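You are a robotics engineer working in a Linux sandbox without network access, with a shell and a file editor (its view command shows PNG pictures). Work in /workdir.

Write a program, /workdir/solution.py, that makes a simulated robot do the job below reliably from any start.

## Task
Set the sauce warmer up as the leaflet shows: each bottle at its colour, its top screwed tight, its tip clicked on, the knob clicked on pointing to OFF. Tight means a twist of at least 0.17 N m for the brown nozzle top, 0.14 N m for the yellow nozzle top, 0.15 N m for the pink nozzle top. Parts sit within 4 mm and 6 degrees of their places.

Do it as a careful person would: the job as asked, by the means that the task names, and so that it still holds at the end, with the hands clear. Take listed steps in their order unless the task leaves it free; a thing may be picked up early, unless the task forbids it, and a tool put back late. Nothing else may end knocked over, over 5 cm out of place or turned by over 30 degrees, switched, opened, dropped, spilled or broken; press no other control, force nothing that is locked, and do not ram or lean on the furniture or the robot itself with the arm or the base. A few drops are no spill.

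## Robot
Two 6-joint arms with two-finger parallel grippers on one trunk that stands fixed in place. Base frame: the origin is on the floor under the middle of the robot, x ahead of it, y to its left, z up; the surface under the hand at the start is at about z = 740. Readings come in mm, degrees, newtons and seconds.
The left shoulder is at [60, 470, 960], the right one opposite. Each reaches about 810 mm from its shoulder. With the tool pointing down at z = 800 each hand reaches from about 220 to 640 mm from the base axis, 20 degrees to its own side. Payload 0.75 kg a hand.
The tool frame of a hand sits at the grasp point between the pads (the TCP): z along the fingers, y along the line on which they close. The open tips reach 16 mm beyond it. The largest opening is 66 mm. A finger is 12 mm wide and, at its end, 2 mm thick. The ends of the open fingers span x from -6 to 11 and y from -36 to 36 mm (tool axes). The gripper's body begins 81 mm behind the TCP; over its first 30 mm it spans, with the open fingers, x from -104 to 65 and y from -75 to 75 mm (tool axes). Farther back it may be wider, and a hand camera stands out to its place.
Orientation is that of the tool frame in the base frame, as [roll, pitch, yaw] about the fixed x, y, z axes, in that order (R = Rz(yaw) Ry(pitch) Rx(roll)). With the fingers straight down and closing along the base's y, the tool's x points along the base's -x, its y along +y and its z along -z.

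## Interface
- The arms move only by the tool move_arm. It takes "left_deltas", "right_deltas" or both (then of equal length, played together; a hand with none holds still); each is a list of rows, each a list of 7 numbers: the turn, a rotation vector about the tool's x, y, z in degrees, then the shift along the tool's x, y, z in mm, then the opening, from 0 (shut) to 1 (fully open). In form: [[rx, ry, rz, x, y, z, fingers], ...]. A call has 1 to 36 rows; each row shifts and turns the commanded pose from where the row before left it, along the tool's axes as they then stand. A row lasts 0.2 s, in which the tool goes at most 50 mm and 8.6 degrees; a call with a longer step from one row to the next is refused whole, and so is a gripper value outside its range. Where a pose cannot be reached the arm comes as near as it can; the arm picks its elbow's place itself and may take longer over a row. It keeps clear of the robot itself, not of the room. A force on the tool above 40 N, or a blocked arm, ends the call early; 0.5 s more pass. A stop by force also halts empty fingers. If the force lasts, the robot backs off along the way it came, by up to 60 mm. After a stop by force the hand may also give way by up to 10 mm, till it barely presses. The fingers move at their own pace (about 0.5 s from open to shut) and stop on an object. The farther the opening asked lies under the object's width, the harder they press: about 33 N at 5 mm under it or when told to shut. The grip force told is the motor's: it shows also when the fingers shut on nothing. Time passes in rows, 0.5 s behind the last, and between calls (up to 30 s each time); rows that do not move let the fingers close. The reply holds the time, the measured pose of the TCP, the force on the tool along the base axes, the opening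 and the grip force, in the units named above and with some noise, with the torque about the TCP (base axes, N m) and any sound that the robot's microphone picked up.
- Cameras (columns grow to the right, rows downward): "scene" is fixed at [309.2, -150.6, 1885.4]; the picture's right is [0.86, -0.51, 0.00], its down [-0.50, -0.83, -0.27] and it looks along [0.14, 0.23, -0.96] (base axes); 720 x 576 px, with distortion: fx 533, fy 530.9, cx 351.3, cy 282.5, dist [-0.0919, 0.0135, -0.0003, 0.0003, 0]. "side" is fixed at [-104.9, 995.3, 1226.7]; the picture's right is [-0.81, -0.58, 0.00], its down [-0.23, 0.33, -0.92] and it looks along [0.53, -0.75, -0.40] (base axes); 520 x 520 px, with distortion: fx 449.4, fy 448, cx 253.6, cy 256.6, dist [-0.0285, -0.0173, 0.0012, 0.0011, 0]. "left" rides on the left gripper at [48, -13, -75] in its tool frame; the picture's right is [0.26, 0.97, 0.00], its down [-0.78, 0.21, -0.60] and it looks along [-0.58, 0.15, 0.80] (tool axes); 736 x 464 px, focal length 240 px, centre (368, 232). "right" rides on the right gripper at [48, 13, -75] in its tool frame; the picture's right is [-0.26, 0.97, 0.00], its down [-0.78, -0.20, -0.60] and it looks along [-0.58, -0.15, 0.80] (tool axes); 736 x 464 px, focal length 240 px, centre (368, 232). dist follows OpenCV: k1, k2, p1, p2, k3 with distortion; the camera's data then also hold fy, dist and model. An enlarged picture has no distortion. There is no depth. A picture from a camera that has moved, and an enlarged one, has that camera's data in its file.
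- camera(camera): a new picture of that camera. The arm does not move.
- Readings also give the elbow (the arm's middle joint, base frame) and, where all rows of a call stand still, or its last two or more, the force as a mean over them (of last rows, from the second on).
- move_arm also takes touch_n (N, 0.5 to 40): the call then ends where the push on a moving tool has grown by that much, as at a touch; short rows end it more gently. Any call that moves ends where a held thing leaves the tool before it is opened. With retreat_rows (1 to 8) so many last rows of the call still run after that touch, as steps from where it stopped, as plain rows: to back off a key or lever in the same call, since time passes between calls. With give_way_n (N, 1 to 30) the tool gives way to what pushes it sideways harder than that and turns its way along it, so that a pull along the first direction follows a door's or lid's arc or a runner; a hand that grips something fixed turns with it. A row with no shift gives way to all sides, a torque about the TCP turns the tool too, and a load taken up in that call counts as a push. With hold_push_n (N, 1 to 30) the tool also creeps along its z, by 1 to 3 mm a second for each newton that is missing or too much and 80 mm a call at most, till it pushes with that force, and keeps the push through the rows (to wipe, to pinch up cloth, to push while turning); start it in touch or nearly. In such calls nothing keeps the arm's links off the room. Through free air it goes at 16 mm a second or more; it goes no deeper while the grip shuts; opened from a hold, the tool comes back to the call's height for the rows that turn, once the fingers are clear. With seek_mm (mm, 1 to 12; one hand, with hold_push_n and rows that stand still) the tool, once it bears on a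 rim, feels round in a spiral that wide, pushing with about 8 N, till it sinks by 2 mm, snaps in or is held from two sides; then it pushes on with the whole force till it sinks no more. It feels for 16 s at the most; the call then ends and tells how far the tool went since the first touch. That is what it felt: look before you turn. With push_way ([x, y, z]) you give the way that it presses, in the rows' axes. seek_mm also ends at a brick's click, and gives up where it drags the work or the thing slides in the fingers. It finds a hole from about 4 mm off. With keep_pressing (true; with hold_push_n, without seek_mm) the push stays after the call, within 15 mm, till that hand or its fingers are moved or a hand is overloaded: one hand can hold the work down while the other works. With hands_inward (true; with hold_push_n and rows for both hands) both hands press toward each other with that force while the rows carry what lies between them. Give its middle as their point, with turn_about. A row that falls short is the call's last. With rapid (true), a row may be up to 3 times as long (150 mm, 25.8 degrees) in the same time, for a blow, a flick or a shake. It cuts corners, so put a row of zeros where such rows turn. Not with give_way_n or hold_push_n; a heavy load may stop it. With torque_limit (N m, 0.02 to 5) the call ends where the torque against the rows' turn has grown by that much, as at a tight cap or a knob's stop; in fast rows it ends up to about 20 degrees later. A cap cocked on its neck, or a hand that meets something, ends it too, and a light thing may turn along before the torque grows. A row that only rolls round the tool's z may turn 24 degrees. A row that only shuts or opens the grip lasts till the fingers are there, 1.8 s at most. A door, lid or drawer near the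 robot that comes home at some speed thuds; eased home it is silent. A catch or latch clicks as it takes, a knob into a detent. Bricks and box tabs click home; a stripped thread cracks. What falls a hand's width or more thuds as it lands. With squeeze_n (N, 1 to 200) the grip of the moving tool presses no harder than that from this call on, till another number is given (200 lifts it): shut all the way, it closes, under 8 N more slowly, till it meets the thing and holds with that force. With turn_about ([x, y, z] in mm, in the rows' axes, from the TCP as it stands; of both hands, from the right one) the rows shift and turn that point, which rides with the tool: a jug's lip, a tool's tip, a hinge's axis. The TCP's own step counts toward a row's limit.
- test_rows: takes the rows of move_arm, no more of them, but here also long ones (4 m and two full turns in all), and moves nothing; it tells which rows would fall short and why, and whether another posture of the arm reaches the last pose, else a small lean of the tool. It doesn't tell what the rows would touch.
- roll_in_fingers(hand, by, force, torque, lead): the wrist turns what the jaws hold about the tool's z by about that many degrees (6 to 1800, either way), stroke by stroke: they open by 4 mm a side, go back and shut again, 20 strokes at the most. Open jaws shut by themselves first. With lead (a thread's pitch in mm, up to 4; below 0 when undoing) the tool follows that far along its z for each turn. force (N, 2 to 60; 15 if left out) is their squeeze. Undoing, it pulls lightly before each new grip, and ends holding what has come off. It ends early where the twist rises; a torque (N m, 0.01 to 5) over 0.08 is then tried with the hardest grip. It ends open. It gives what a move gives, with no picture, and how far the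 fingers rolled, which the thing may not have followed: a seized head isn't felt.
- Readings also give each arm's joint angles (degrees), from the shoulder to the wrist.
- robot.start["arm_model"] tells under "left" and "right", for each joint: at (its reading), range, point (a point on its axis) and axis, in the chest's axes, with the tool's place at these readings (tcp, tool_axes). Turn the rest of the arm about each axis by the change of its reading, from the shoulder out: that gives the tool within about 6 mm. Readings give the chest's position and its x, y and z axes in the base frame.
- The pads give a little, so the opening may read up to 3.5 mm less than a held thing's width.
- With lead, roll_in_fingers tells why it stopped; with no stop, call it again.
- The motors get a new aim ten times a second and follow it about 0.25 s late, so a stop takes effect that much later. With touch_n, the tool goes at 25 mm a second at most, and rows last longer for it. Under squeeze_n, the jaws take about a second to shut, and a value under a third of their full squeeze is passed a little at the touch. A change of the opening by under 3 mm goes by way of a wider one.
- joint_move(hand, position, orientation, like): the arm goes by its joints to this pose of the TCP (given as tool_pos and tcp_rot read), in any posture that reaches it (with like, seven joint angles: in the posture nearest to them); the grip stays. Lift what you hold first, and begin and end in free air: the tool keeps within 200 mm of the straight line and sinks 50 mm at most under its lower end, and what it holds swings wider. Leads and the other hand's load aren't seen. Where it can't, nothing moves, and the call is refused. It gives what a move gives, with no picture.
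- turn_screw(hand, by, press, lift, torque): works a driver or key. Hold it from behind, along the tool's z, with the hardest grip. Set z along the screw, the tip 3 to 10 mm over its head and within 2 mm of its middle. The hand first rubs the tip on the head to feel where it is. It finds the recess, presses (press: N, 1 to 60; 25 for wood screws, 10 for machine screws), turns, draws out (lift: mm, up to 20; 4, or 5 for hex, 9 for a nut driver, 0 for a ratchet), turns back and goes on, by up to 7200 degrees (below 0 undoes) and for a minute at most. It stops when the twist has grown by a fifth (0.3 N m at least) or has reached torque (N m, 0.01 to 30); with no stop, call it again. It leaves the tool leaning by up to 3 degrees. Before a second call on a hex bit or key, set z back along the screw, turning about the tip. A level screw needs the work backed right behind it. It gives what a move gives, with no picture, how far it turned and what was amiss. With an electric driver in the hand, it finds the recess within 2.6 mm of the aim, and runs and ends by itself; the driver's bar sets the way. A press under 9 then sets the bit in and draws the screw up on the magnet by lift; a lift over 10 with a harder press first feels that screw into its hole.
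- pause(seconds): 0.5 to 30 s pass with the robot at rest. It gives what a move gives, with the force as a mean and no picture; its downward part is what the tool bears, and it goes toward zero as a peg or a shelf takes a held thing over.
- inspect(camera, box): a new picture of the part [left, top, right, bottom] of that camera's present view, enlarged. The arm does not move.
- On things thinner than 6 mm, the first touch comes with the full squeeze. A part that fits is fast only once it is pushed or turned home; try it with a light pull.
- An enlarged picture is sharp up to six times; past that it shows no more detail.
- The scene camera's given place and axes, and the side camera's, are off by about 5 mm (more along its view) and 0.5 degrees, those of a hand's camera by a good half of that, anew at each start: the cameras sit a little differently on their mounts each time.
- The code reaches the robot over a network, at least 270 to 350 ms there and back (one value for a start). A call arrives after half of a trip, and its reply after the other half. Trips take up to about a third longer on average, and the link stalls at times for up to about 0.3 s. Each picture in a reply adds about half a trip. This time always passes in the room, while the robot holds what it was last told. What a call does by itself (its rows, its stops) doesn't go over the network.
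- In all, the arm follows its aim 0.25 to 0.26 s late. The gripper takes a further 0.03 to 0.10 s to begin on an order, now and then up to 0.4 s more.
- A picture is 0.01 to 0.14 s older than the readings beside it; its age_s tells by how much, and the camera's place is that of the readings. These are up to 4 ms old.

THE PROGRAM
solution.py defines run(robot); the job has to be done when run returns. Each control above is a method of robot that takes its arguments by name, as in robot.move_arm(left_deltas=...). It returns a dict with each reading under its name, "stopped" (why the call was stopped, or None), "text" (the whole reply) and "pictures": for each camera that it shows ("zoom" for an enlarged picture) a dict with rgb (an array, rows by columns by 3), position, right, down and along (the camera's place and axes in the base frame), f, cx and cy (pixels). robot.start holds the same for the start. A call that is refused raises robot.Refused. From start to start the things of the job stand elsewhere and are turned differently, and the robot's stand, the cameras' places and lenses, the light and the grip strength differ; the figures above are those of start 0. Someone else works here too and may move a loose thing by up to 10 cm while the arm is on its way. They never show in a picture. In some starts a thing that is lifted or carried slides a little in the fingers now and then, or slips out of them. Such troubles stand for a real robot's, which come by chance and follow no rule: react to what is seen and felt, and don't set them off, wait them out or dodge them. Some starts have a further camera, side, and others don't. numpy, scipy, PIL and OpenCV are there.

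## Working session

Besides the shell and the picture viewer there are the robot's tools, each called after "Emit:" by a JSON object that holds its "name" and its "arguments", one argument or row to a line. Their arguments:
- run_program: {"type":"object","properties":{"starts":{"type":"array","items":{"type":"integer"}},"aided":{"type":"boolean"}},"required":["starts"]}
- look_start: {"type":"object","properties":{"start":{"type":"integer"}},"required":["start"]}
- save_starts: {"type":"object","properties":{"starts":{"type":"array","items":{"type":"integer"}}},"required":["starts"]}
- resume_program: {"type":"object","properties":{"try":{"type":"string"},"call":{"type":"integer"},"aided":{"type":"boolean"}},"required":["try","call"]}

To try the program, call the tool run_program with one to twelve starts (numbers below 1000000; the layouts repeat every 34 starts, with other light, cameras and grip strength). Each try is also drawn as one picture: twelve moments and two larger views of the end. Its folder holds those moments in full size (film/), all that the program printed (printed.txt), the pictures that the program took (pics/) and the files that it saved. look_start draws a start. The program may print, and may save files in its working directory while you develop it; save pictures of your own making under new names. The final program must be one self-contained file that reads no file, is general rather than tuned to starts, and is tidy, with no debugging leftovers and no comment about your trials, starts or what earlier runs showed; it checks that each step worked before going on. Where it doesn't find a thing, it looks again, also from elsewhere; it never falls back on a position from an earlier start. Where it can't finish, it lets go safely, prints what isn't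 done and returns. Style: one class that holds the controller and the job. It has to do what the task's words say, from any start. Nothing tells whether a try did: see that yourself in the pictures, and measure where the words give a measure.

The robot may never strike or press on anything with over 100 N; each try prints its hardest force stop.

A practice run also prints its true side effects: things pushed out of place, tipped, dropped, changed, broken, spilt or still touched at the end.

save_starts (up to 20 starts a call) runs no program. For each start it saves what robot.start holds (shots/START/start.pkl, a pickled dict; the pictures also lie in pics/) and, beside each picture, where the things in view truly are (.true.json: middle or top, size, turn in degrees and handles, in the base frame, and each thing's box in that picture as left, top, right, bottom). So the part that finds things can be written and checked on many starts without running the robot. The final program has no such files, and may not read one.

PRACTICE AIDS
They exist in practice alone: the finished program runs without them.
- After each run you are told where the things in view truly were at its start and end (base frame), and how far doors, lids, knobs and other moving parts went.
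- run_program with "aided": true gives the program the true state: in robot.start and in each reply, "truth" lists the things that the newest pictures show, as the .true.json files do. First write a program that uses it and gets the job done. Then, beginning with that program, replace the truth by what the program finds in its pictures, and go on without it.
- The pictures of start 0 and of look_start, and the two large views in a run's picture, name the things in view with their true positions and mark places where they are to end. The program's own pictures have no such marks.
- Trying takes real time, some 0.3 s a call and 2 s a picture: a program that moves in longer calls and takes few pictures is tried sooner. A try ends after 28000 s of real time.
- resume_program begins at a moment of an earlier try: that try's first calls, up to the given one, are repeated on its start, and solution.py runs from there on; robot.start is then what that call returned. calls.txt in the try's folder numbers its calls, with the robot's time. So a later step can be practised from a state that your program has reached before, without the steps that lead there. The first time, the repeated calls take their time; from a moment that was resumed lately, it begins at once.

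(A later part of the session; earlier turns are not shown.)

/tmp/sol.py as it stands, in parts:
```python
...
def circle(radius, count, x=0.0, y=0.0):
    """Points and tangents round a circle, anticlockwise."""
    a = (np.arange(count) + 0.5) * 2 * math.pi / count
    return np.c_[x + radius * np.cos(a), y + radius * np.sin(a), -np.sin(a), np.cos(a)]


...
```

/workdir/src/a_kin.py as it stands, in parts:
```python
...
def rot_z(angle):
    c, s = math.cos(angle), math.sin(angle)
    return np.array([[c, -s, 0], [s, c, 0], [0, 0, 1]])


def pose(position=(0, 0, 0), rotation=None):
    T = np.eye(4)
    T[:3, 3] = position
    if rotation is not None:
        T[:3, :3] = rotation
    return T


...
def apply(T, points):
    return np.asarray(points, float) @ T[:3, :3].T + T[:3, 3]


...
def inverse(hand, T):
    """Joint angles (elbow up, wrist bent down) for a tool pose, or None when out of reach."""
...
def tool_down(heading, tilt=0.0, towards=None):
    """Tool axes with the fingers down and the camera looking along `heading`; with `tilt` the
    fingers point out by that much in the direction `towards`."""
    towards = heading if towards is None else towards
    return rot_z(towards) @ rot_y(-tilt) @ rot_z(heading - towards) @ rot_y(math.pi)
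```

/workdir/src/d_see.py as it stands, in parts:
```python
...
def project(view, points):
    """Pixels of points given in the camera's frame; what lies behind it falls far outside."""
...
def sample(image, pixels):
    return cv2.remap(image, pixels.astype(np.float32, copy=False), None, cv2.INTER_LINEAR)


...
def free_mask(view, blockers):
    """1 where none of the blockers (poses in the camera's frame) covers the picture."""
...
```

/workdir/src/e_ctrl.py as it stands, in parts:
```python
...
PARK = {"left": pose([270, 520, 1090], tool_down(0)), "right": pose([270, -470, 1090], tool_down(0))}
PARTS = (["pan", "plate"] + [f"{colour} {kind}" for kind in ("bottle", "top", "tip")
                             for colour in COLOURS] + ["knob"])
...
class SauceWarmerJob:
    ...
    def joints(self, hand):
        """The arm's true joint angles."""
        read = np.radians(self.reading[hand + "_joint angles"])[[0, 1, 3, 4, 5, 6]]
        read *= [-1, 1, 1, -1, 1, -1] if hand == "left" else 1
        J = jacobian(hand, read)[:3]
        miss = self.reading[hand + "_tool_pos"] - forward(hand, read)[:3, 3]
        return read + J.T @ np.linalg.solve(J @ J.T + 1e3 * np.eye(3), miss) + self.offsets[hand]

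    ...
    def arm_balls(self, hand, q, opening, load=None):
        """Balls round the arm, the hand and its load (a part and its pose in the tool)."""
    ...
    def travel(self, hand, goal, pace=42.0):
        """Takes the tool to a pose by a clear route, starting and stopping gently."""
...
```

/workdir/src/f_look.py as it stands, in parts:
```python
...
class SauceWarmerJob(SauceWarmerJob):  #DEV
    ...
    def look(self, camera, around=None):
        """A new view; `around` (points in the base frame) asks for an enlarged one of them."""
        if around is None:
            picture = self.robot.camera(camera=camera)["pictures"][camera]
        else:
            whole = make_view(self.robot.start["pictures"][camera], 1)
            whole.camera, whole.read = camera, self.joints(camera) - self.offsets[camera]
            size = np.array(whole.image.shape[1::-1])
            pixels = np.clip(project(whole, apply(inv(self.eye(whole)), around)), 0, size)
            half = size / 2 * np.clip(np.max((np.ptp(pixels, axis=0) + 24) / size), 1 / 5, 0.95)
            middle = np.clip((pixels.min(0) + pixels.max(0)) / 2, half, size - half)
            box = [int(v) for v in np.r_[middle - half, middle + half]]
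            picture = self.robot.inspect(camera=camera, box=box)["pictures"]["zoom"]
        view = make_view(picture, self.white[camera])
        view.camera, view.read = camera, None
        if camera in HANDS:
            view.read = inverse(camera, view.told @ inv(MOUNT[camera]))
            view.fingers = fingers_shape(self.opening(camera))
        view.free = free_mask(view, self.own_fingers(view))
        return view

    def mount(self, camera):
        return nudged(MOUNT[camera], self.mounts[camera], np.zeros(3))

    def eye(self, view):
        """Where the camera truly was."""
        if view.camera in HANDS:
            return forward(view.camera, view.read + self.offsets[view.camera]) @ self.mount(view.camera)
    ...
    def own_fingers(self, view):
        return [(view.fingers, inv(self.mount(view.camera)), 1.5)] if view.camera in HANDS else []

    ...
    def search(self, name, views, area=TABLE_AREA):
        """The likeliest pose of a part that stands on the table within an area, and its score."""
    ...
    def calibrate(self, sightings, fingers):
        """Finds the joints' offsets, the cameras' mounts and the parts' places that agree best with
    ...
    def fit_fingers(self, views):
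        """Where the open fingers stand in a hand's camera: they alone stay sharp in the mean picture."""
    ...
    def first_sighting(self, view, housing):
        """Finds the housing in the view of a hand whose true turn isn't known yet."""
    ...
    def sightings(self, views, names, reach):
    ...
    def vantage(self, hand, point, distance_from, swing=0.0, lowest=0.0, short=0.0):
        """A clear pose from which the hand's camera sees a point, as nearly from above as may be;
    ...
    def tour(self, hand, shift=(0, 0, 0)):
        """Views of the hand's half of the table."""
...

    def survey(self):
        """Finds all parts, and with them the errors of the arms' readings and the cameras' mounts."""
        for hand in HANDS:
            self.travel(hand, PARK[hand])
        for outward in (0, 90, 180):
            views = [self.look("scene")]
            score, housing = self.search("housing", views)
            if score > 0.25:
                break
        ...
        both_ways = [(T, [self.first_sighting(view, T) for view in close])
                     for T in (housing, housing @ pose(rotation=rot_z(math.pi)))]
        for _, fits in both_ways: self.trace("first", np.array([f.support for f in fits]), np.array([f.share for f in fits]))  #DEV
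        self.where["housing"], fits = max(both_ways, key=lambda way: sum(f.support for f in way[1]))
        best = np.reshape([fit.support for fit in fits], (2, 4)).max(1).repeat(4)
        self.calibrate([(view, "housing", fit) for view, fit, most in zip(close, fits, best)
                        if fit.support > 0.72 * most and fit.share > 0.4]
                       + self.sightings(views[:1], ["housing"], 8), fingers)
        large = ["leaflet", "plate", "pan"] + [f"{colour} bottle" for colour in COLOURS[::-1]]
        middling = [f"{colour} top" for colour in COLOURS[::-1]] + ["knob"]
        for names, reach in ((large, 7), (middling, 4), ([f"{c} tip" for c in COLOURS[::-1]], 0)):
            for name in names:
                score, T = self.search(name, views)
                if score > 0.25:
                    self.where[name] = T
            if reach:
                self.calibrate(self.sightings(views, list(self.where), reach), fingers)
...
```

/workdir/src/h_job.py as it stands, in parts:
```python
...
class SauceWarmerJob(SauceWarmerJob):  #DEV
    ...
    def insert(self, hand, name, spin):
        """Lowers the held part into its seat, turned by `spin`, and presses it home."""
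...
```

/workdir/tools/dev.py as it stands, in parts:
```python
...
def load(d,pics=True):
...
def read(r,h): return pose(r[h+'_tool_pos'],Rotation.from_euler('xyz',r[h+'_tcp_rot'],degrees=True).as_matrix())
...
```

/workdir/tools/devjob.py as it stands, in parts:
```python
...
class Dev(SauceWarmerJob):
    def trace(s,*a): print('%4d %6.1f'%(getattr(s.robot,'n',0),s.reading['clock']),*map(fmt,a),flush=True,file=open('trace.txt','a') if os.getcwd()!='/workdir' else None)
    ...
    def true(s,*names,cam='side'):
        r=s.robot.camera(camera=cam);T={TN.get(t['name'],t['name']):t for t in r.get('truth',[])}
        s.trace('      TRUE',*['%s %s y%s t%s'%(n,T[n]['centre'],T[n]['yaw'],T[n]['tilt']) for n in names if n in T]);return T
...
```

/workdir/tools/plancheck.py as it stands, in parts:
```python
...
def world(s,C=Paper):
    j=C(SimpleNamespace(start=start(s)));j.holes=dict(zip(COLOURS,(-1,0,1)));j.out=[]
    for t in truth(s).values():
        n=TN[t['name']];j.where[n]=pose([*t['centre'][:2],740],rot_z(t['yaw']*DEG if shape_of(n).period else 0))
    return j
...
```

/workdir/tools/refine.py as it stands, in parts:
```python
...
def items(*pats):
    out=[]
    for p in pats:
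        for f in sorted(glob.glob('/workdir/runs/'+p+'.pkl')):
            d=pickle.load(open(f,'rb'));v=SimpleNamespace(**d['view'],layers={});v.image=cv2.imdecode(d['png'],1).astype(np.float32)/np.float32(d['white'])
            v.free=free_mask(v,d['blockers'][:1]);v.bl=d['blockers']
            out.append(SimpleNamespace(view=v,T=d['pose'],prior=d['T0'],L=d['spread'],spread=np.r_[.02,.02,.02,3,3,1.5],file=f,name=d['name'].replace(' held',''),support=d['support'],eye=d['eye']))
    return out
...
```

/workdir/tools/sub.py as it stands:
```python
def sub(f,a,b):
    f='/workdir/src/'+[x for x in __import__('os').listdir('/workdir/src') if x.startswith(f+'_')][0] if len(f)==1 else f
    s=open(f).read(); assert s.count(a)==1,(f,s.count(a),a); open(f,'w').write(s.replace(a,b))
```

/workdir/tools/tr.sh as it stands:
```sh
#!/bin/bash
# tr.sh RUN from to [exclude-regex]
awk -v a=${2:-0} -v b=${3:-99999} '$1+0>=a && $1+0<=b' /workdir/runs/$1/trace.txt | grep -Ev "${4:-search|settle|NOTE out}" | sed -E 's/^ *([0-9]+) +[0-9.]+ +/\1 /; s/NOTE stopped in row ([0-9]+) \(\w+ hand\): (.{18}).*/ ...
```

View /workdir/view/spot.png

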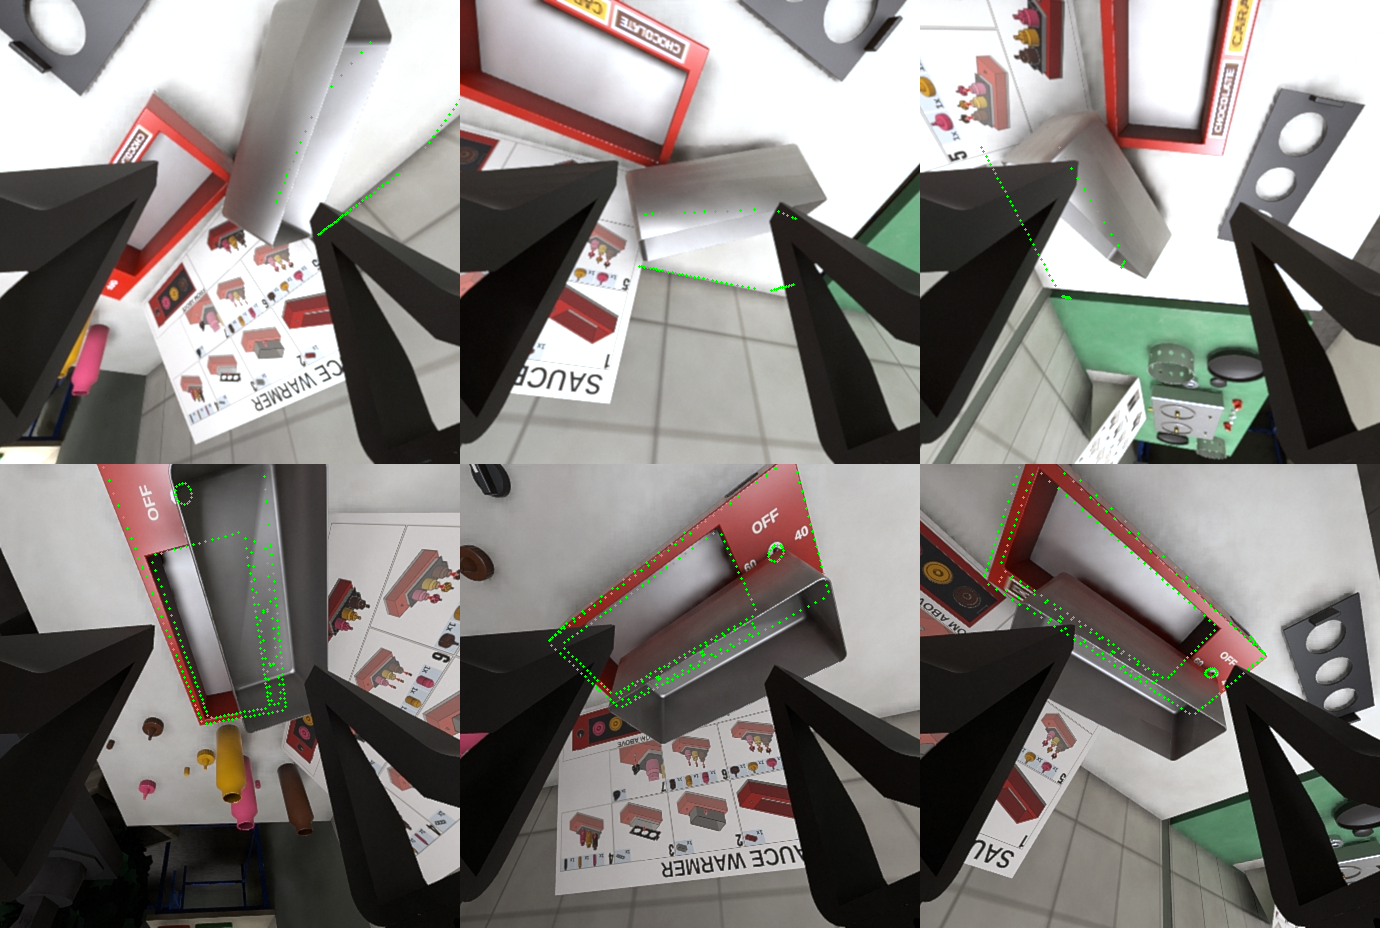

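```bash
cd /workdir && tools/tr.sh 034_start152 49 135 "settle|held|SAVED|search pan|plan" | cut -c1-130 | awk '!/TRUE/||!s[$3$4$5]++'; echo ...; tools/tr.sh 034_start152 350 490 "settle|held|SAVED|FAILED|housing|shut|LOST|set down" | cut -c1-130; echo; tools/tr.sh 034_start153 230 460 "settle|held|SAVED|shut|set down|plan|seated" | cut -c1-150
```

```text
49 NOTE heard: thud
49 DROPPED pan
50 TRUE pan [556.0, 472.0, 786.0] y-21.0 t89
50 LOST pan <548.9 338.6 935.4 y-30.7 t2.0>
50 FAILED lose:98 < follow:13 < travel:273 < place:191 < persist:20 the pan slipped out of the left hand
55 measure housing 0.85 0.61 <511.0 191.3 740.5 y-80.7 t0.2> [-0.02 -0.08 -0.18] 
62 search fallen pan 0.57 <543.5 421.9 792.9 y-24.3 t89.1>
64 measure pan 0.24 0.36 <543.2 422.8 790.3 y-24.4 t89.1> [-0.3 0.9 -2.5] 
71 search fallen pan 0.50 <577.0 504.9 783.6 y-21.1 t89.8>
73 measure pan 0.31 0.39 <575.9 504.9 787.2 y-21.2 t89.9> [-1.1 0.0 3.6] 
80 search fallen pan 0.50 <576.0 504.0 784.3 y-21.3 t89.5>
82 measure pan 0.29 0.39 <575.7 504.1 783.4 y-21.2 t89.4> [-0.32 0.03 -0.89] 
89 search fallen pan 0.47 <546.8 421.4 793.7 y-20.9 t84.3>
91 measure pan 0.28 0.41 <546.3 420.8 792.6 y-20.8 t84.4> [-0.49 -0.62 -1.15] 
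98 search fallen pan 0.50 <576.0 505.2 784.9 y-20.9 t89.6>
100 measure pan 0.32 0.38 <575.5 505.0 787.3 y-20.8 t89.7> [-0.5 -0.2 2.4] 
107 search fallen pan 0.51 <545.8 427.4 784.2 y-21.3 t88.6>
109 measure pan 0.80 0.42 <548.3 426.3 782.5 y-21.0 t88.0> [2.5 -1.0 -1.6] 
112 shut 2.50 30.90 [-0.2 -0.8 2.5]
123 sunk -1.6 off [-0.4  1.1] <465.4 221.9 910.1 y99.7 t30.8> F [-12.3 5.9 6.1] Mz 0.072 op 2.50
125 sunk -1.5 off [-0.2 -1.6] <464.8 219.9 909.3 y99.0 t30.8> F [-4.4 1.7 6.7] Mz 0.013 op 2.50
127 sunk -1.8 off [-0.4  3.9] <466.8 221.2 903.5 y99.6 t30.4> F [-2.7 2.2 2.3] Mz 0.128 op 2.50
129 sunk -2.3 off [-0.3  2.4] <467.3 219.8 904.5 y99.4 t30.7> F [1.5 -0.3 2.7] Mz 0.047 op 2.50
131 sunk -2.2 off [ 1.3 -0.4] <468.8 217.0 904.6 y99.7 t31.1> F [-7.0 3.6 1.1] Mz 0.080 op 2.50
...
356 DROPPED plate
357 TRUE plate [370.0, 369.0, 757.0] y-109.0 t0
369 TRUE plate [370.0, 369.0, 757.0] y-109.0 t0
369 search plate 0.62 <371.6 364.3 740.0 y71.0 t0.0>
369 search fallen plate 0.65 <372.2 365.0 734.3 y69.7 t1.5>
369 plan plate 1.24 left True <-35.5 -2.0 20.7 y90.0 t0.0> <513.9 224.8 836.0 y99.5 t0.0>
371 measure plate 0.81 0.85 <371.9 365.1 741.2 y70.1 t0.1> [0.32 0.79 1.22] 
381 sunk 3.8 off [-1.7  0.7] <519.6 190.5 856.9 y-170.7 t1.1> F [-3.0 1.5 3.0] Mz 0.001 op 15.80
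383 sunk 8.0 off [ 0. -1.] <521.1 189.0 855.2 y-170.7 t0.7> F [0.6 -1.6 7.6] Mz -0.080 op 15.80
384 home [ 0.1 -1.   0.2] <521.2 189.0 855.2 y-170.7 t0.7> F [-8.4 4.1 8.9] Mz -0.040 op 15.80
390 measure plate 0.84 0.88 <512.6 223.9 836.0 y-80.6 t0.1> [-1.28 -0.92 -0.02] 
390 seated plate [-1.24 -0.92 -0.02] 0.14 -0.09
390 plan yellow bottle 4.41 left True <-3.4 3.4 115.8 y135.0 t30.0> <512.7 223.9 765.0 y9.4 t0.0>
392 measure yellow bottle 0.89 0.89 <504.2 -30.1 740.0 y-0.0 t0.1> [0.80 0.04 -0.01] 
400 DROPPED yellow bottle
401 TRUE yellow bottle [380.0, -48.0, 766.0] y-133.0 t90
411 TRUE yellow bottle [380.0, -48.0, 766.0] y-133.0 t90
411 search yellow bottle 0.19 <447.1 208.2 740.0 y0.0 t0.0>
411 search fallen yellow bottle 0.54 <314.1 -9.6 754.3 y-49.7 t62.9>
411 aside yellow bottle 7.94 right <-6.6 -1.8 115.3 y-165.0 t40.0> <336.0 20.0 740.0 y60.0 t0.0>
414 measure yellow bottle 0.10 1.00 <311.0 -17.5 755.4 y-49.6 t62.9> [-3.2 -7.9 1.1] 
421 TRUE yellow bottle [380.0, -48.0, 766.0] y-133.0 t90
421 search yellow bottle 0.40 <338.4 -29.6 740.0 y0.0 t0.0>
421 search fallen yellow bottle 0.73 <427.8 -104.7 773.5 y-45.8 t82.6>
421 aside yellow bottle 10.53 right <-10.3 0.0 112.8 y180.0 t60.0> <336.0 20.0 740.0 y135.0 t0.0>
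423 measure yellow bottle 0.58 1.00 <428.2 -102.9 777.6 y-45.8 t82.6> [0.4 1.8 4.1] 
437 TRUE yellow bottle [338.0, 23.0, 814.0] y177.0 t0
437 aside pink bottle 4.91 right <-0.6 -0.4 115.1 y-150.0 t12.0> <276.0 -60.0 740.0 y30.0 t0.0>
439 measure pink bottle 0.78 1.00 <569.8 -128.2 741.5 y-0.0 t0.3> [-0.1 0.7 1.5] 
452 plan pink tip 10.79 right False <-4.5 -2.6 23.7 y-150.0 t32.0> <476.9 -40.0 740.0 y-0.0 t0.0>
454 measure pink tip 0.81 1.00 <598.0 -43.2 740.1 y-0.0 t0.1> [1.03 0.78 0.14] 
462 DROPPED pink tip
463 TRUE pink tip [533.0, -31.0, 749.0] y92.0 t0
473 TRUE pink tip [533.0, -31.0, 749.0] y92.0 t0
473 search pink tip 0.69 <529.9 -36.3 740.0 y0.0 t0.0>
473 search fallen pink tip 0.73 <533.2 -34.6 738.2 y-31.8 t10.5>
473 aside pink tip 9.75 right <-1.5 -2.6 23.7 y-120.0 t22.0> <476.9 -40.0 740.0 y0.0 t0.0>
475 measure pink tip 0.78 1.00 <531.4 -34.5 740.1 y-0.0 t0.1> [1.5 1.8 0.1] 
489 TRUE pink tip [478.0, -35.0, 749.0] y89.0 t0

231 sunk 1.8 off [0.4 0.1] <505.3 224.8 938.6 y120.9 t4.0> F [-7.9 4.5 2.8] Mz -0.023 op 38.70
233 sunk 1.9 off [ 1.2 -1.1] <506.1 223.6 938.3 y120.7 t4.1> F [-12.4 5.3 5.1] Mz -0.023 op 38.70
235 sunk 2.0 off [ 1.8 -1.2] <507.0 223.0 937.5 y120.7 t4.3> F [-12.8 6.0 4.0] Mz -0.027 op 38.70
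237 sunk 5.3 off [ 2.9 -4.2] <508.1 220.1 934.2 y120.5 t4.5> F [-1.8 -0.1 3.3] Mz 0.045 op 38.70
237 entered True
240 measure yellow bottle 0.75 0.20 <503.3 225.8 783.8 y0.0 t0.0> [-1.35 1.15 1.11] 
241 measure yellow bottle 0.38 0.16 <503.1 225.6 765.2 y-103.8 t0.0> [-0.1 -1.7 0.4] 
242 TRUE yellow top [511.0, 222.0, 947.0] y-165.0 t4 yellow bottle [509.0, 227.0, 859.0] y-13.0 t4
249 TRUE yellow top [493.0, 227.0, 928.0] y-164.0 t12 yellow bottle [512.0, 228.0, 842.0] y-13.0 t12
251 measure yellow top 0.33 0.97 <498.2 223.4 905.5 y-103.8 t0.5> [-4.9 -4.0 -0.6] 
253 measure yellow top 0.34 1.00 <500.5 228.2 906.8 y-103.8 t0.6> [-2.7 0.8 0.6] 
255 measure yellow top 0.30 1.00 <504.0 226.3 905.4 y-103.8 t0.9> [0.88 -1.11 -0.75] 
257 measure yellow top 0.63 1.00 <489.8 227.4 904.1 y-103.8 t1.2> [-12.7 -0.4 -1.4] 
258 measure yellow top 0.78 1.00 <491.4 227.3 905.7 y-103.7 t10.6> [0.3 -3.3 1.3] 
260 measure yellow top 0.70 1.00 <491.2 227.3 906.5 y-103.7 t11.0> [-0.24 0.03 0.84] 
272 measure yellow top 0.69 1.00 <503.8 226.2 905.5 y-103.8 t0.8> [1.2 -1.6 0.0] 
273 TRUE yellow top [509.0, 225.0, 928.0] y-165.0 t3 yellow bottle [511.0, 229.0, 840.0] y-13.0 t3
276 measure pink top 0.75 1.00 <428.3 -203.6 739.6 y-0.0 t0.0> [0.56 0.47 -0.39] 
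292 measure pink top 0.75 1.00 <269.7 0.2 739.2 y-30.0 t0.1> [-0.25 -0.41 -0.79] 
301 measure pink bottle 0.76 0.46 <487.7 159.0 764.7 y-103.8 t0.1> [-0.32 0.92 0.21] 
304 measure pink bottle 0.45 0.17 <487.3 159.3 790.2 y0.0 t0.0> [1.6 -2.0 -0.1] 
305 measure pink bottle 0.97 0.13 <487.3 158.8 764.9 y-103.8 t0.1> [-0.41 -0.16 0.21] 
309 sunk 1.1 off [-0.4  1.2] <487.6 158.0 933.7 y91.6 t0.7> F [-8.0 5.7 3.9] Mz -0.041 op 38.70
311 sunk 7.7 off [ 1.3 -0.5] <489.3 156.3 927.0 y91.4 t0.8> F [2.0 -1.9 4.9] Mz -0.017 op 38.70
311 entered True
314 measure pink bottle 0.85 0.17 <485.1 161.2 781.2 y-0.0 t0.0> [-1.06 -0.02 0.71] 
315 measure pink bottle 0.66 0.12 <490.0 157.4 765.1 y-103.8 t0.1> [2.3 -1.6 0.4] 
316 TRUE pink top [492.0, 159.0, 945.0] y175.0 t1 pink bottle [490.0, 161.0, 856.0] y33.0 t1
323 TRUE pink top [501.0, 155.0, 929.0] y176.0 t8 pink bottle [490.0, 161.0, 841.0] y34.0 t8
325 measure pink top 0.42 0.93 <492.6 157.3 908.5 y-103.7 t2.3> [5.0 -1.8 2.4] 
327 measure pink top 0.42 0.97 <492.4 157.2 908.0 y-103.7 t2.1> [4.8 -1.9 1.9] 
329 measure pink top 0.42 0.97 <492.4 156.9 908.2 y-103.7 t2.6> [4.9 -2.1 2.1] 
330 TRUE pink top [501.0, 155.0, 929.0] y176.0 t8 pink bottle [490.0, 161.0, 841.0] y34.0 t8
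332 measure brown top 0.69 1.00 <376.4 -67.9 738.8 y0.0 t0.2> [-0.71 0.87 -1.21] 
341 measure brown bottle 0.75 0.81 <519.4 297.8 764.4 y-103.4 t0.3> [0.3 1.8 0.2] 
344 measure brown bottle 0.34 0.19 <515.7 300.8 789.7 y-0.0 t0.1> [0.35 -0.16 -0.07] 
345 measure brown bottle 0.77 0.22 <519.3 297.9 764.7 y-103.4 t0.3> [-0.14 0.10 0.36] 
350 sunk 0.6 off [-1.2  0.1] <517.9 299.3 935.4 y106.7 t15.1> F [-9.7 2.2 4.6] Mz 0.039 op 38.40
352 sunk 1.1 off [ 3.2 -1.9] <521.8 297.6 935.3 y106.7 t15.8> F [6.3 -1.7 7.9] Mz 0.097 op 38.40
354 sunk 1.1 off [ 2.5 -3.2] <521.2 296.3 935.3 y106.6 t15.7> F [-5.5 1.5 8.4] Mz 0.025 op 38.40
356 sunk 1.0 off [ 3.6 -3.9] <522.2 295.6 935.4 y106.6 t15.9> F [-5.8 3.1 8.0] Mz 0.052 op 38.40
358 sunk 0.9 off [ 5.3 -5.6] <523.7 293.9 935.3 y106.6 t16.2> F [-2.9 0.0 8.9] Mz 0.008 op 38.40
358 entered False
361 measure brown bottle 0.30 0.19 <523.2 295.5 787.3 y-0.0 t0.1> [2.0 1.6 -0.2] 
362 measure brown bottle 0.77 0.46 <521.5 296.8 764.7 y-103.4 t0.2> [2.1 -1.0 0.3] 
363 TRUE brown top [527.0, 292.0, 952.0] y107.0 t1 brown bottle [528.0, 296.0, 838.0] y-112.0 t0
370 TRUE brown top [540.0, 383.0, 761.0] y110.0 t0 brown bottle [527.0, 296.0, 838.0] y-112.0 t0
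372 measure brown top 0.30 1.00 <517.9 300.4 904.1 y-103.4 t0.2> [-1.0 2.0 -1.6] 
374 measure brown top 0.30 1.00 <515.1 296.0 906.2 y-103.4 t0.5> [-3.8 -2.3 0.4] 
376 measure brown top 0.31 1.00 <517.4 300.0 907.4 y-103.4 t0.7> [-1.4 1.7 1.6] 
378 measure brown top 0.41 1.00 <508.4 297.1 904.4 y-103.8 t0.5> [-11.0 0.3 -0.9] 
379 measure brown top 0.44 1.00 <510.0 296.9 904.1 y-104.0 t11.7> [2.0 -2.7 0.0] 
380 measure brown top 0.43 1.00 <509.2 299.6 906.0 y-103.3 t10.8> [-2.1 11.3 1.9] 
381 measure brown top 0.27 0.91 <523.8 286.6 904.7 y-104.3 t11.6> [1.13 1.10 0.61] 
382 measure brown top 0.28 0.93 <527.2 294.7 903.9 y-103.7 t11.5> [-3.6 0.7 -0.2] 
383 measure brown top 0.27 0.93 <526.1 304.5 903.9 y-103.3 t12.1> [-1.39 -0.73 -0.17] 
384 measure brown top 0.39 1.00 <510.2 295.3 906.0 y-104.2 t10.5> [-5.9 -12.7 1.9] 
386 measure brown top 0.32 1.00 <508.8 297.7 904.2 y-104.0 t11.7> [-1.28 0.88 0.05] 
393 TRUE brown top [540.0, 383.0, 761.0] y110.0 t0
393 search brown top 0.61 <534.1 383.5 740.0 y0.0 t0.0>
393 search fallen brown top 0.63 <534.8 383.6 739.4 y27.0 t4.4>
395 measure brown top 0.32 0.46 <518.0 295.0 903.4 y-103.8 t0.9> [-1.4 -1.8 -1.8] 
397 measure brown top 0.34 1.00 <522.2 294.0 905.8 y-103.8 t0.6> [2.8 -2.8 0.6] 
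399 measure brown top 0.33 1.00 <515.3 298.8 905.8 y-103.8 t0.7> [-4.1 2.0 0.6] 
401 measure brown top 0.42 1.00 <507.4 298.5 904.1 y-103.8 t0.9> [-12.0 1.7 -1.1] 
402 measure brown top 0.45 1.00 <510.2 297.8 903.3 y-103.8 t11.5> [2.2 -1.8 -0.8] 
403 measure brown top 0.45 1.00 <509.5 300.9 906.1 y-103.1 t13.2> [-1.8 12.5 2.0] 
404 measure brown top 0.27 0.91 <523.6 285.5 904.3 y-104.3 t12.0> [0.92 -0.07 0.23] 
405 measure brown top 0.31 0.96 <523.6 300.0 904.9 y-103.8 t10.3> [-7.2 6.0 0.8] 
406 measure brown top 0.27 0.92 <525.1 305.5 904.2 y-103.3 t10.9> [-2.5 0.3 0.1] 
407 measure brown top 0.37 1.00 <510.2 296.2 905.3 y-104.3 t11.8> [-5.9 -11.9 1.2] 
409 measure brown top 0.32 1.00 <508.9 293.5 904.5 y-103.1 t13.3> [-0.6 -7.4 -1.6] 
416 TRUE brown top [540.0, 383.0, 761.0] y110.0 t0
416 search brown top 0.59 <534.2 384.7 740.0 y0.0 t0.0>
416 search fallen brown top 0.62 <534.3 384.2 741.9 y-164.5 t6.2>
418 measure brown top 0.29 0.50 <518.4 294.6 902.9 y-103.8 t0.5> [-1.0 -2.1 -2.3] 
420 measure brown top 0.33 1.00 <520.5 293.2 906.6 y-103.8 t0.9> [1.1 -3.6 1.4] 
422 measure brown top 0.33 0.96 <517.9 301.3 906.3 y-103.8 t1.1> [-1.5 4.5 1.0] 
424 measure brown top 0.40 1.00 <508.7 297.4 904.7 y-103.8 t0.8> [-10.7 0.6 -0.5] 
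425 measure brown top 0.43 1.00 <510.3 297.3 903.0 y-103.8 t11.2> [2.3 -2.3 -1.1] 
426 measure brown top 0.44 1.00 <509.9 299.9 904.3 y-103.3 t11.9> [-1.5 11.6 0.2] 
427 measure brown top 0.28 0.91 <523.6 286.6 904.0 y-104.2 t10.7> [0.88 1.05 -0.10] 
428 measure brown top 0.30 1.00 <523.1 297.1 904.8 y-103.8 t11.4> [-7.7 3.1 0.7] 
429 measure brown top 0.26 0.91 <526.6 304.7 904.0 y-103.3 t11.1> [-0.95 -0.55 -0.12] 
430 measure brown top 0.37 1.00 <511.7 297.2 904.6 y-104.2 t10.9> [-4.5 -10.8 0.5] 
432 measure brown top 0.29 1.00 <510.2 296.8 904.4 y-103.3 t11.9> [0.3 -3.0 0.2] 
439 TRUE brown top [540.0, 383.0, 761.0] y110.0 t0
439 search brown top 0.60 <532.7 384.3 740.0 y0.0 t0.0>
439 search fallen brown top 0.61 <534.1 383.5 737.3 y-174.1 t2.1>
440 measure brown top 0.32 0.40 <525.0 295.4 912.2 y-103.8 t2.5> [5.6 -1.3 3.4] 
445 measure brown top 0.26 0.82 <518.3 296.2 904.8 y-103.8 t0.4> [-1.16 -0.58 -0.43] 
447 measure brown top 0.31 1.00 <514.4 302.0 904.5 y-103.8 t0.2> [-5.1 5.2 -0.7] 
449 measure brown top 0.33 1.00 <515.8 299.2 904.7 y-103.8 t0.2> [-3.6 2.4 -0.5] 
451 measure brown bottle 0.94 0.13 <520.2 296.9 764.5 y-103.8 t0.4> [0.77 0.11 0.71] 
452 measure brown top 0.41 1.00 <507.5 298.3 908.5 y-103.7 t3.5> [-11.9 1.5 -0.4] 
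```

```bash
cd /workdir && python3 - <<'E'
import glob,re,collections,numpy as np
S=collections.defaultdict(list)
for f in glob.glob('runs/028*/trace.txt')+glob.glob('runs/029*/trace.txt'):
    L=open(f).read().split('\n')
    for a,b in zip(L,L[1:]):
        m=re.search(r'(measure|held) (?:\w+ )??(\w+) (0\.\d+) ',a)
        if m: S[('seated' if 'seated' in b else m[1],m[2])].append(float(m[3]))
for k,v in sorted(S.items()): print(k,len(v),np.sort(v)[:7],np.median(v))
E
sed -n 1,118p src/b_shape.py
```

```text
('held', 'bottle') 116 [0.62 0.63 0.64 0.65 0.66 0.66 0.66] 0.75
('held', 'knob') 18 [0.6  0.6  0.62 0.64 0.65 0.66 0.66] 0.68
('held', 'pan') 67 [0.53 0.53 0.55 0.56 0.58 0.58 0.58] 0.69
('held', 'plate') 40 [0.04 0.05 0.08 0.65 0.68 0.69 0.69] 0.77
('held', 'tip') 90 [0.71 0.73 0.75 0.77 0.78 0.78 0.79] 0.86
('held', 'top') 131 [0.59 0.62 0.63 0.63 0.63 0.63 0.64] 0.7
('measure', 'bottle') 66 [0.69 0.74 0.76 0.76 0.76 0.76 0.76] 0.835
('measure', 'housing') 76 [0.54 0.57 0.6  0.67 0.68 0.68 0.69] 0.77
('measure', 'knob') 6 [0.47 0.67 0.67 0.7  0.72 0.72] 0.685
('measure', 'pan') 14 [0.19 0.67 0.67 0.67 0.68 0.7  0.71] 0.715
('measure', 'plate') 38 [0.62 0.69 0.74 0.75 0.75 0.77 0.77] 0.815
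('measure', 'tip') 36 [0.03 0.72 0.72 0.73 0.74 0.75 0.75] 0.8
('measure', 'top') 58 [0.02 0.23 0.25 0.57 0.58 0.58 0.61] 0.725
('seated', 'bottle') 26 [0.64 0.72 0.75 0.75 0.76 0.76 0.79] 0.82
('seated', 'knob') 10 [0.65 0.65 0.66 0.72 0.73 0.74 0.75] 0.735
('seated', 'pan') 16 [0.7  0.72 0.72 0.73 0.73 0.73 0.74] 0.76
('seated', 'plate') 9 [0.77 0.77 0.77 0.78 0.78 0.8  0.8 ] 0.78
('seated', 'tip') 36 [0.57 0.65 0.66 0.66 0.67 0.67 0.68] 0.795
('seated', 'top') 72 [0.57 0.57 0.62 0.63 0.64 0.64 0.65] 0.76
from a_kin import *  #DEV


# ----------------------------------------------------------------------------------------------
# Shapes. An edge sample is a row: point, tangent and the normals of the two faces that meet there.
# ----------------------------------------------------------------------------------------------
def circle(radius, count, x=0.0, y=0.0):
    """Points and tangents round a circle, anticlockwise."""
    a = (np.arange(count) + 0.5) * 2 * math.pi / count
    return np.c_[x + radius * np.cos(a), y + radius * np.sin(a), -np.sin(a), np.cos(a)]


def rectangle(length, width, counts, x=0.0, y=0.0, corner=2.0):
    """Points and tangents along the straight sides of a rectangle, anticlockwise."""
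    sides = []
    for k, (along, across) in enumerate([(length, width), (width, length)] * 2):
        s = (np.arange(counts[k % 2]) + 0.5) / counts[k % 2] - 0.5
        t = rot_z(k * math.pi / 2)[:2, 0]
        points = np.outer(s * (along - 2 * corner), t) + np.array([t[1], -t[0]]) * across / 2
        sides.append(np.c_[points + [x, y], np.tile(t, (len(s), 1))])
    return np.vstack(sides)


def level(outline, z):
    return np.c_[outline[:, :2], np.full(len(outline), float(z))]


def rim(outline, z, above=90.0, below=0.0):
    """A level edge; above and below are the elevations of its faces' normals (180: a hole)."""
    out = np.c_[outline[:, 3], -outline[:, 2], np.zeros(len(outline))]
    normals = [out * math.cos(a * DEG) + UP * math.sin(a * DEG) for a in (above, below)]
    return np.hstack([level(outline, z), level(outline[:, 2:], 0)] + normals)


def line(start, end, count, normal, other):
    start, end = np.array(start, float), np.array(end, float)
    points = start + np.outer((np.arange(count) + 0.5) / count, end - start)
    return np.c_[points, np.tile(np.r_[unit(end - start), normal, other], (count, 1))]


def posts(length, width, low, high, count, x=0.0):
    """The four upright edges of a box."""
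    return np.vstack([line([x + i * length / 2, j * width / 2, low],
                           [x + i * length / 2, j * width / 2, high], count, [i, 0, 0], [0, j, 0])
                      for i in (-1, 1) for j in (-1, 1)])


def moved_edges(T, edges):
    turned = (edges.reshape(-1, 3) @ T[:3, :3].T).reshape(-1, 12)
    turned[:, :3] += T[:3, 3]
    return turned


def grid(*values):
    return np.array(list(itertools.product(*values)), float)


def shape(edges, solids, profile=()):
    """A shape from its edge samples and the corner points of its convex pieces."""
    corners = np.vstack(solids)
    planes = [np.unique(ConvexHull(s).equations.round(5), axis=0) for s in solids]
    middle = (corners.min(0) + corners.max(0)) / 2
    return SimpleNamespace(edges=np.vstack(edges), planes=planes, solids=solids, corners=corners,
                           profile=np.array(profile, float), middle=middle,
                           height=corners[:, 2].max(),
                           radius=np.linalg.norm(corners[:, :2], axis=1).max(),
                           bound=np.linalg.norm(corners - middle, axis=1).max())


def turned(profile, pieces, counts, edges=(), solids=()):
    """A shape turned from (radius, height) pairs; pieces are the profile's convex stretches."""
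    steps = np.diff(profile, axis=0)
    slopes = np.r_[-90, np.degrees(np.arctan2(-steps[:, 0], steps[:, 1])), 90]
    rims = [rim(circle(r, n), z, slopes[k + 1], slopes[k])
            for k, ((r, z), n) in enumerate(zip(profile, counts)) if n]
    hulls = [np.vstack([level(circle(r, 16), z) for r, z in profile[a:b + 1]]) for a, b in pieces]
    return shape(rims + list(edges), hulls + list(solids), profile)


def outline_from(body, eye):
    """Edge samples as seen from eye, those of a turned shape's flanks included: points, tangents,
    outward directions, which of them show (a rounded edge only in outline) and which are outline."""
    E = body.edges
    to_eye = unit(eye - E[:, :3])
    first, second = (np.sum(E[:, k:k + 3] * to_eye, axis=1) > 0 for k in (6, 9))
    alike = np.sum(E[:, 6:9] * E[:, 9:], axis=1)
    shows = np.where((alike > 0.7) & (alike < 0.9999), first ^ second, first | second)
    parts = [(E[:, :3], E[:, 3:6], E[:, 6:9] + E[:, 9:], shows, first ^ second)]
    for (r0, z0), (r1, z1) in zip(body.profile, body.profile[1:]):
        count = int(min(16, (z1 - z0) // 1.6))
        if not count:
            continue
        cosine = (r0 + (eye[2] - z0) * (r1 - r0) / (z1 - z0)) / (math.hypot(*eye[:2]) + 1e-9)
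        for side in (-1, 1):
            a = math.atan2(eye[1], eye[0]) + side * math.acos(np.clip(cosine, -1, 1))
            out = rot_z(a)[:, 0]
            L = line(out * r0 + UP * z0, out * r1 + UP * z1, count, out, out)
            seen = np.full(count, abs(cosine) < 0.9)
            parts.append((L[:, :3], L[:, 3:6], L[:, 6:9], seen, seen))
    return [np.concatenate(column) for column in zip(*parts)]


def hidden(body, points, eye, margin):
    """Which points the body, grown by margin, hides from the eye (all in the body's frame)."""
    result = np.zeros(len(points), bool)
    for planes in body.planes:
        at_point = points @ planes[:, :3].T + planes[:, 3] - margin
        at_eye = planes[:, :3] @ eye + planes[:, 3] - margin
        crossing = at_point / (at_point - at_eye + 1e-9)
        enter = np.where(at_point > 0, np.where(at_eye > 0, 2.0, crossing), 0.0).max(1)
        leave = np.where((at_point <= 0) & (at_eye > 0), crossing, 1.0).min(1)
        result |= enter < leave
    return result


def distance(body, points):
    """About how far points (in the body's frame) lie outside the body."""
    return np.min([(points @ p[:, :3].T + p[:, 3]).max(1) for p in body.planes], axis=0)
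```

```bash
cd /workdir && ls runs/030_start140/ && cat > tools/play.py <<'E'
"""offsets in the housing's frame from lines 'hx hy yaw  panx pany  platex platey  b.. y.. p..'"""
import sys,numpy as np
for l in sys.stdin:
    v=np.array(l.split(),float);a=np.radians(v[2]);R=np.array([[np.cos(a),-np.sin(a)],[np.sin(a),np.cos(a)]])
    P=(v[3:].reshape(-1,2)-v[:2])@R-[-32.3,5.9];P[2:,0]-=71*np.round(P[2:,0]/71);print(*np.round(P,1),'max %.1f'%np.linalg.norm(P,axis=1).max())
E
python3 tools/play.py <<'E'
495 126 -95 502 157 501 156 508 228 501 156 494 86
503 218 -88 506 250 505 251 503 321 504 251 506 181
546 208 -78 545 239 545 238 530 309 545 239 558 168
524 159 -87 527 190 526 189 522 261 527 190 530 118
495 105 -86 497 136 496 138 492 210 495 137 501 68
498 198 -104 509 228 510 228 527 296 509 228 492 159
E
python3 - <<'E'
import json
d=json.load(open('/workdir/shots/0/pics/000_scene.true.json'));print(d.keys())
for t in d['things'][:4]: print({k:v for k,v in t.items() if k!='box'})
E
```

```text
calls.txt
film
film.png
pics
printed.txt
solution.py
[ 0.8 -1.6] [ 1.9 -2.5] [ 0.6 -1.8] [ 1.9 -2.5] [ 1.2 -3.4] max 3.6
[ 0.4 -1.8] [-0.6 -2.7] [ 0.4 -2.3] [-0.6 -3.7] [-1.6 -4.2] max 4.5
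[ 1.8 -0.4] [ 2.7 -0.6] [ 1.2 -0.6] [ 1.8 -0.4] [ 2.9 -2.5] max 3.8
[ 1.5 -1.3] [ 2.4 -2.3] [ 1.3 -2.6] [ 1.5 -1.3] [ 2.6 -2.1] max 3.4
[ 1.5 -1.7] [-0.5 -2.6] [-1.7 -1.6] [ 0.4 -3.7] [-1.4 -2.5] max 3.7
[ 0.5 -2.5] [ 0.3 -1.5] [ 1.2 -1.5] [ 0.5 -2.5] [ 0.6 -2.3] max 2.5
dict_keys(['time_s', 'things'])
{'name': 'warmer housing', 'centre': [480.0, 181.0, 788.0], 'size': [312.0, 134.0, 96.0], 'yaw': -91.0, 'tilt': 0, 'foot_top_z': [740.0, 835.0]}
{'name': 'water pan', 'centre': [602.0, 556.0, 782.0], 'size': [224.0, 94.0, 84.0], 'yaw': -104.0, 'tilt': 0, 'foot_top_z': [740.0, 824.0]}
{'name': 'bottle plate', 'centre': [396.0, 563.0, 757.0], 'size': [232.0, 98.0, 33.0], 'yaw': -94.0, 'tilt': 0, 'foot_top_z': [740.0, 773.0]}
{'name': 'brown squeeze bottle', 'centre': [605.0, -130.0, 814.0], 'size': [52.0, 52.0, 149.0], 'yaw': 21.0, 'tilt': 0, 'foot_top_z': [740.0, 889.0]}
```

View /workdir/start0/pics/000_scene.png

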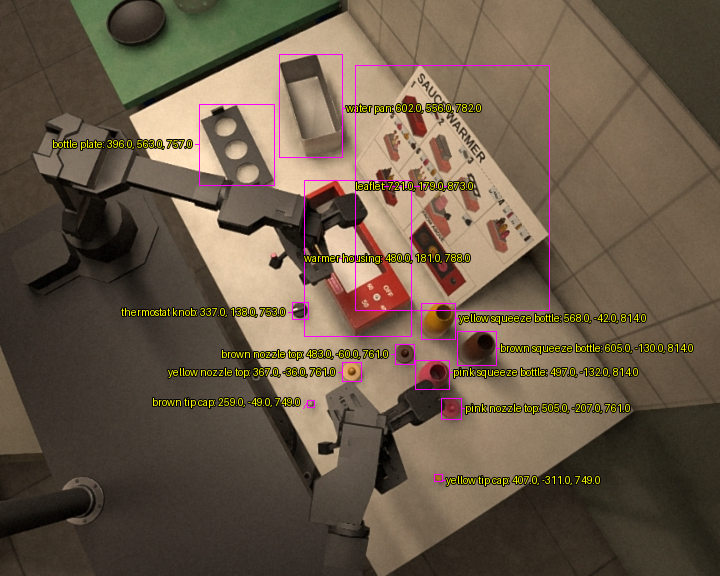

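```bash
cd /workdir && cp -r src /tmp/src_034 && python3 - <<'E'
import sys; sys.path.insert(0,'tools')
from sub import sub
# --- scene view masks the arms
sub('f','''        view.free = free_mask(view, self.own_fingers(view))
        return view
''','''        view.free = free_mask(view, self.own_fingers(view))
        if camera not in HANDS:
            balls = np.vstack([self.arm_balls(hand, self.joints(hand), FULL_OPENING) for hand in HANDS])
            for middle, radius in zip(apply(inv(view.told), balls[:, :3]), balls[:, 3] + 12):
                if middle[2] > radius:
                    cv2.circle(view.free, project(view, middle).astype(int).tolist(),
                               int(radius * view.f / middle[2]), 0, -1)
        return view
''')
s=open('src/f_look.py').read()
a=s.index('    def survey(self):');b=s.index('        large = ["leaflet"')
s=s[:a]+'''    def sight_warmer(self, views):
        """Finds the housing in these views and has both hands look at it. Gives their views, with
        its fit in each, if they see it there."""
        self.where = {}
        housing = self.search("housing", views)[1]
        if housing is None:
            return []
        self.where["housing"], close = housing, []
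        for hand, (swing, back) in itertools.product(HANDS, ((-30, 230), (25, 260), (-5, 300))):
            self.travel(hand, self.vantage(hand, apply(housing, [0, 0, 84]), back, swing * DEG, 1020))
            close.append(self.look(hand))
        both_ways = [(T, [self.first_sighting(view, T) for view in close])
                     for T in (housing, housing @ pose(rotation=rot_z(math.pi)))]
        for _, fits in both_ways: self.trace("first", np.array([f.support for f in fits]), np.array([f.share for f in fits]))  #DEV
        self.where["housing"], fits = max(both_ways, key=lambda way: sum(f.support for f in way[1]))
        best = np.reshape([fit.support for fit in fits], (2, 3)).max(1).repeat(3)
        return [(view, "housing", fit) for view, fit, most in zip(close, fits, best)
                if best.min() > 0.5 and fit.support > 0.72 * most and fit.share > 0.4]

    def survey(self):
        """Finds all parts, and with them the errors of the arms' readings and the cameras' mounts."""
        fingers, overviews, views = {}, [self.look("scene")], []
        for hand in HANDS[::-1]:
            own = self.tour(hand)
            fingers[hand] = self.fit_fingers(own)
            for view in own:
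                view.free = free_mask(view, self.own_fingers(view))
            views += own
        for aside in (PARK["right"], TUCKED):
            self.travel("left", PARK["left"])
            self.travel("right", aside)
            overviews.append(self.look("scene"))
        close = self.sight_warmer(overviews) or self.sight_warmer(overviews + views)
        if not close:
            raise RuntimeError("the warmer is nowhere to be seen")
        overview = max(overviews, key=lambda view: view.free.sum())
        views += [overview] + [view for view, _, _ in close]
        self.calibrate(close + self.sightings([overview], ["housing"], 8), fingers)
'''+s[b:]
open('src/f_look.py','w').write(s)
sub('e','''PARTS = (''','''TUCKED = pose([225, -190, 1110], tool_down(55 * DEG))
PARTS = (''')
E
cat > /tmp/hide.py <<'E'
import sys; sys.path.insert(0,'/workdir/tools')
from plancheck import *
import json,re
seen={}
for f in glob.glob('shots/*/pics/000_scene.json')+glob.glob('runs/*/pics/000_scene.json'):
    seen[int(re.search(r'(?:shots/|start)(\d+)/',f).group(1))]=json.load(open(f))
for s,p in sorted(seen.items()):
    j=world(s%34);p={**p,'rgb':np.zeros((576,720,3),np.uint8)};j.robot=SimpleNamespace(camera=lambda camera:{'pictures':{'scene':p}});out=[]
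    q0={h:j.joints(h) for h in HANDS}
    for q in (q0,{h:inverse(h,PARK[h]) for h in HANDS},{'left':inverse('left',PARK['left']),'right':inverse('right',TUCKED)}):
        j.joints=lambda h:q[h];v=j.look('scene');out.append((sample(v.free,project(v,apply(inv(v.told)@j.where['housing'],SHAPES['housing'].edges[:,:3]))[None]).mean(),v.free.mean()))
    if out[1][0]<0.97 or out[int(np.argmax([o[1] for o in out]))][0]<.9: print(s,*['%.2f(%.2f)'%o for o in out])
E
python3 /tmp/hide.py
```

```text
15 0.95(0.91) 0.13(0.80) 1.00(0.94)
28 1.00(0.91) 0.87(0.81) 1.00(0.93)
105 0.42(0.80) 0.00(0.57) 0.84(0.91)
140 0.96(0.90) 0.62(0.84) 1.00(0.89)
151 0.55(0.86) 0.10(0.67) 1.00(0.91)
155 0.89(0.90) 0.17(0.73) 1.00(0.94)
```

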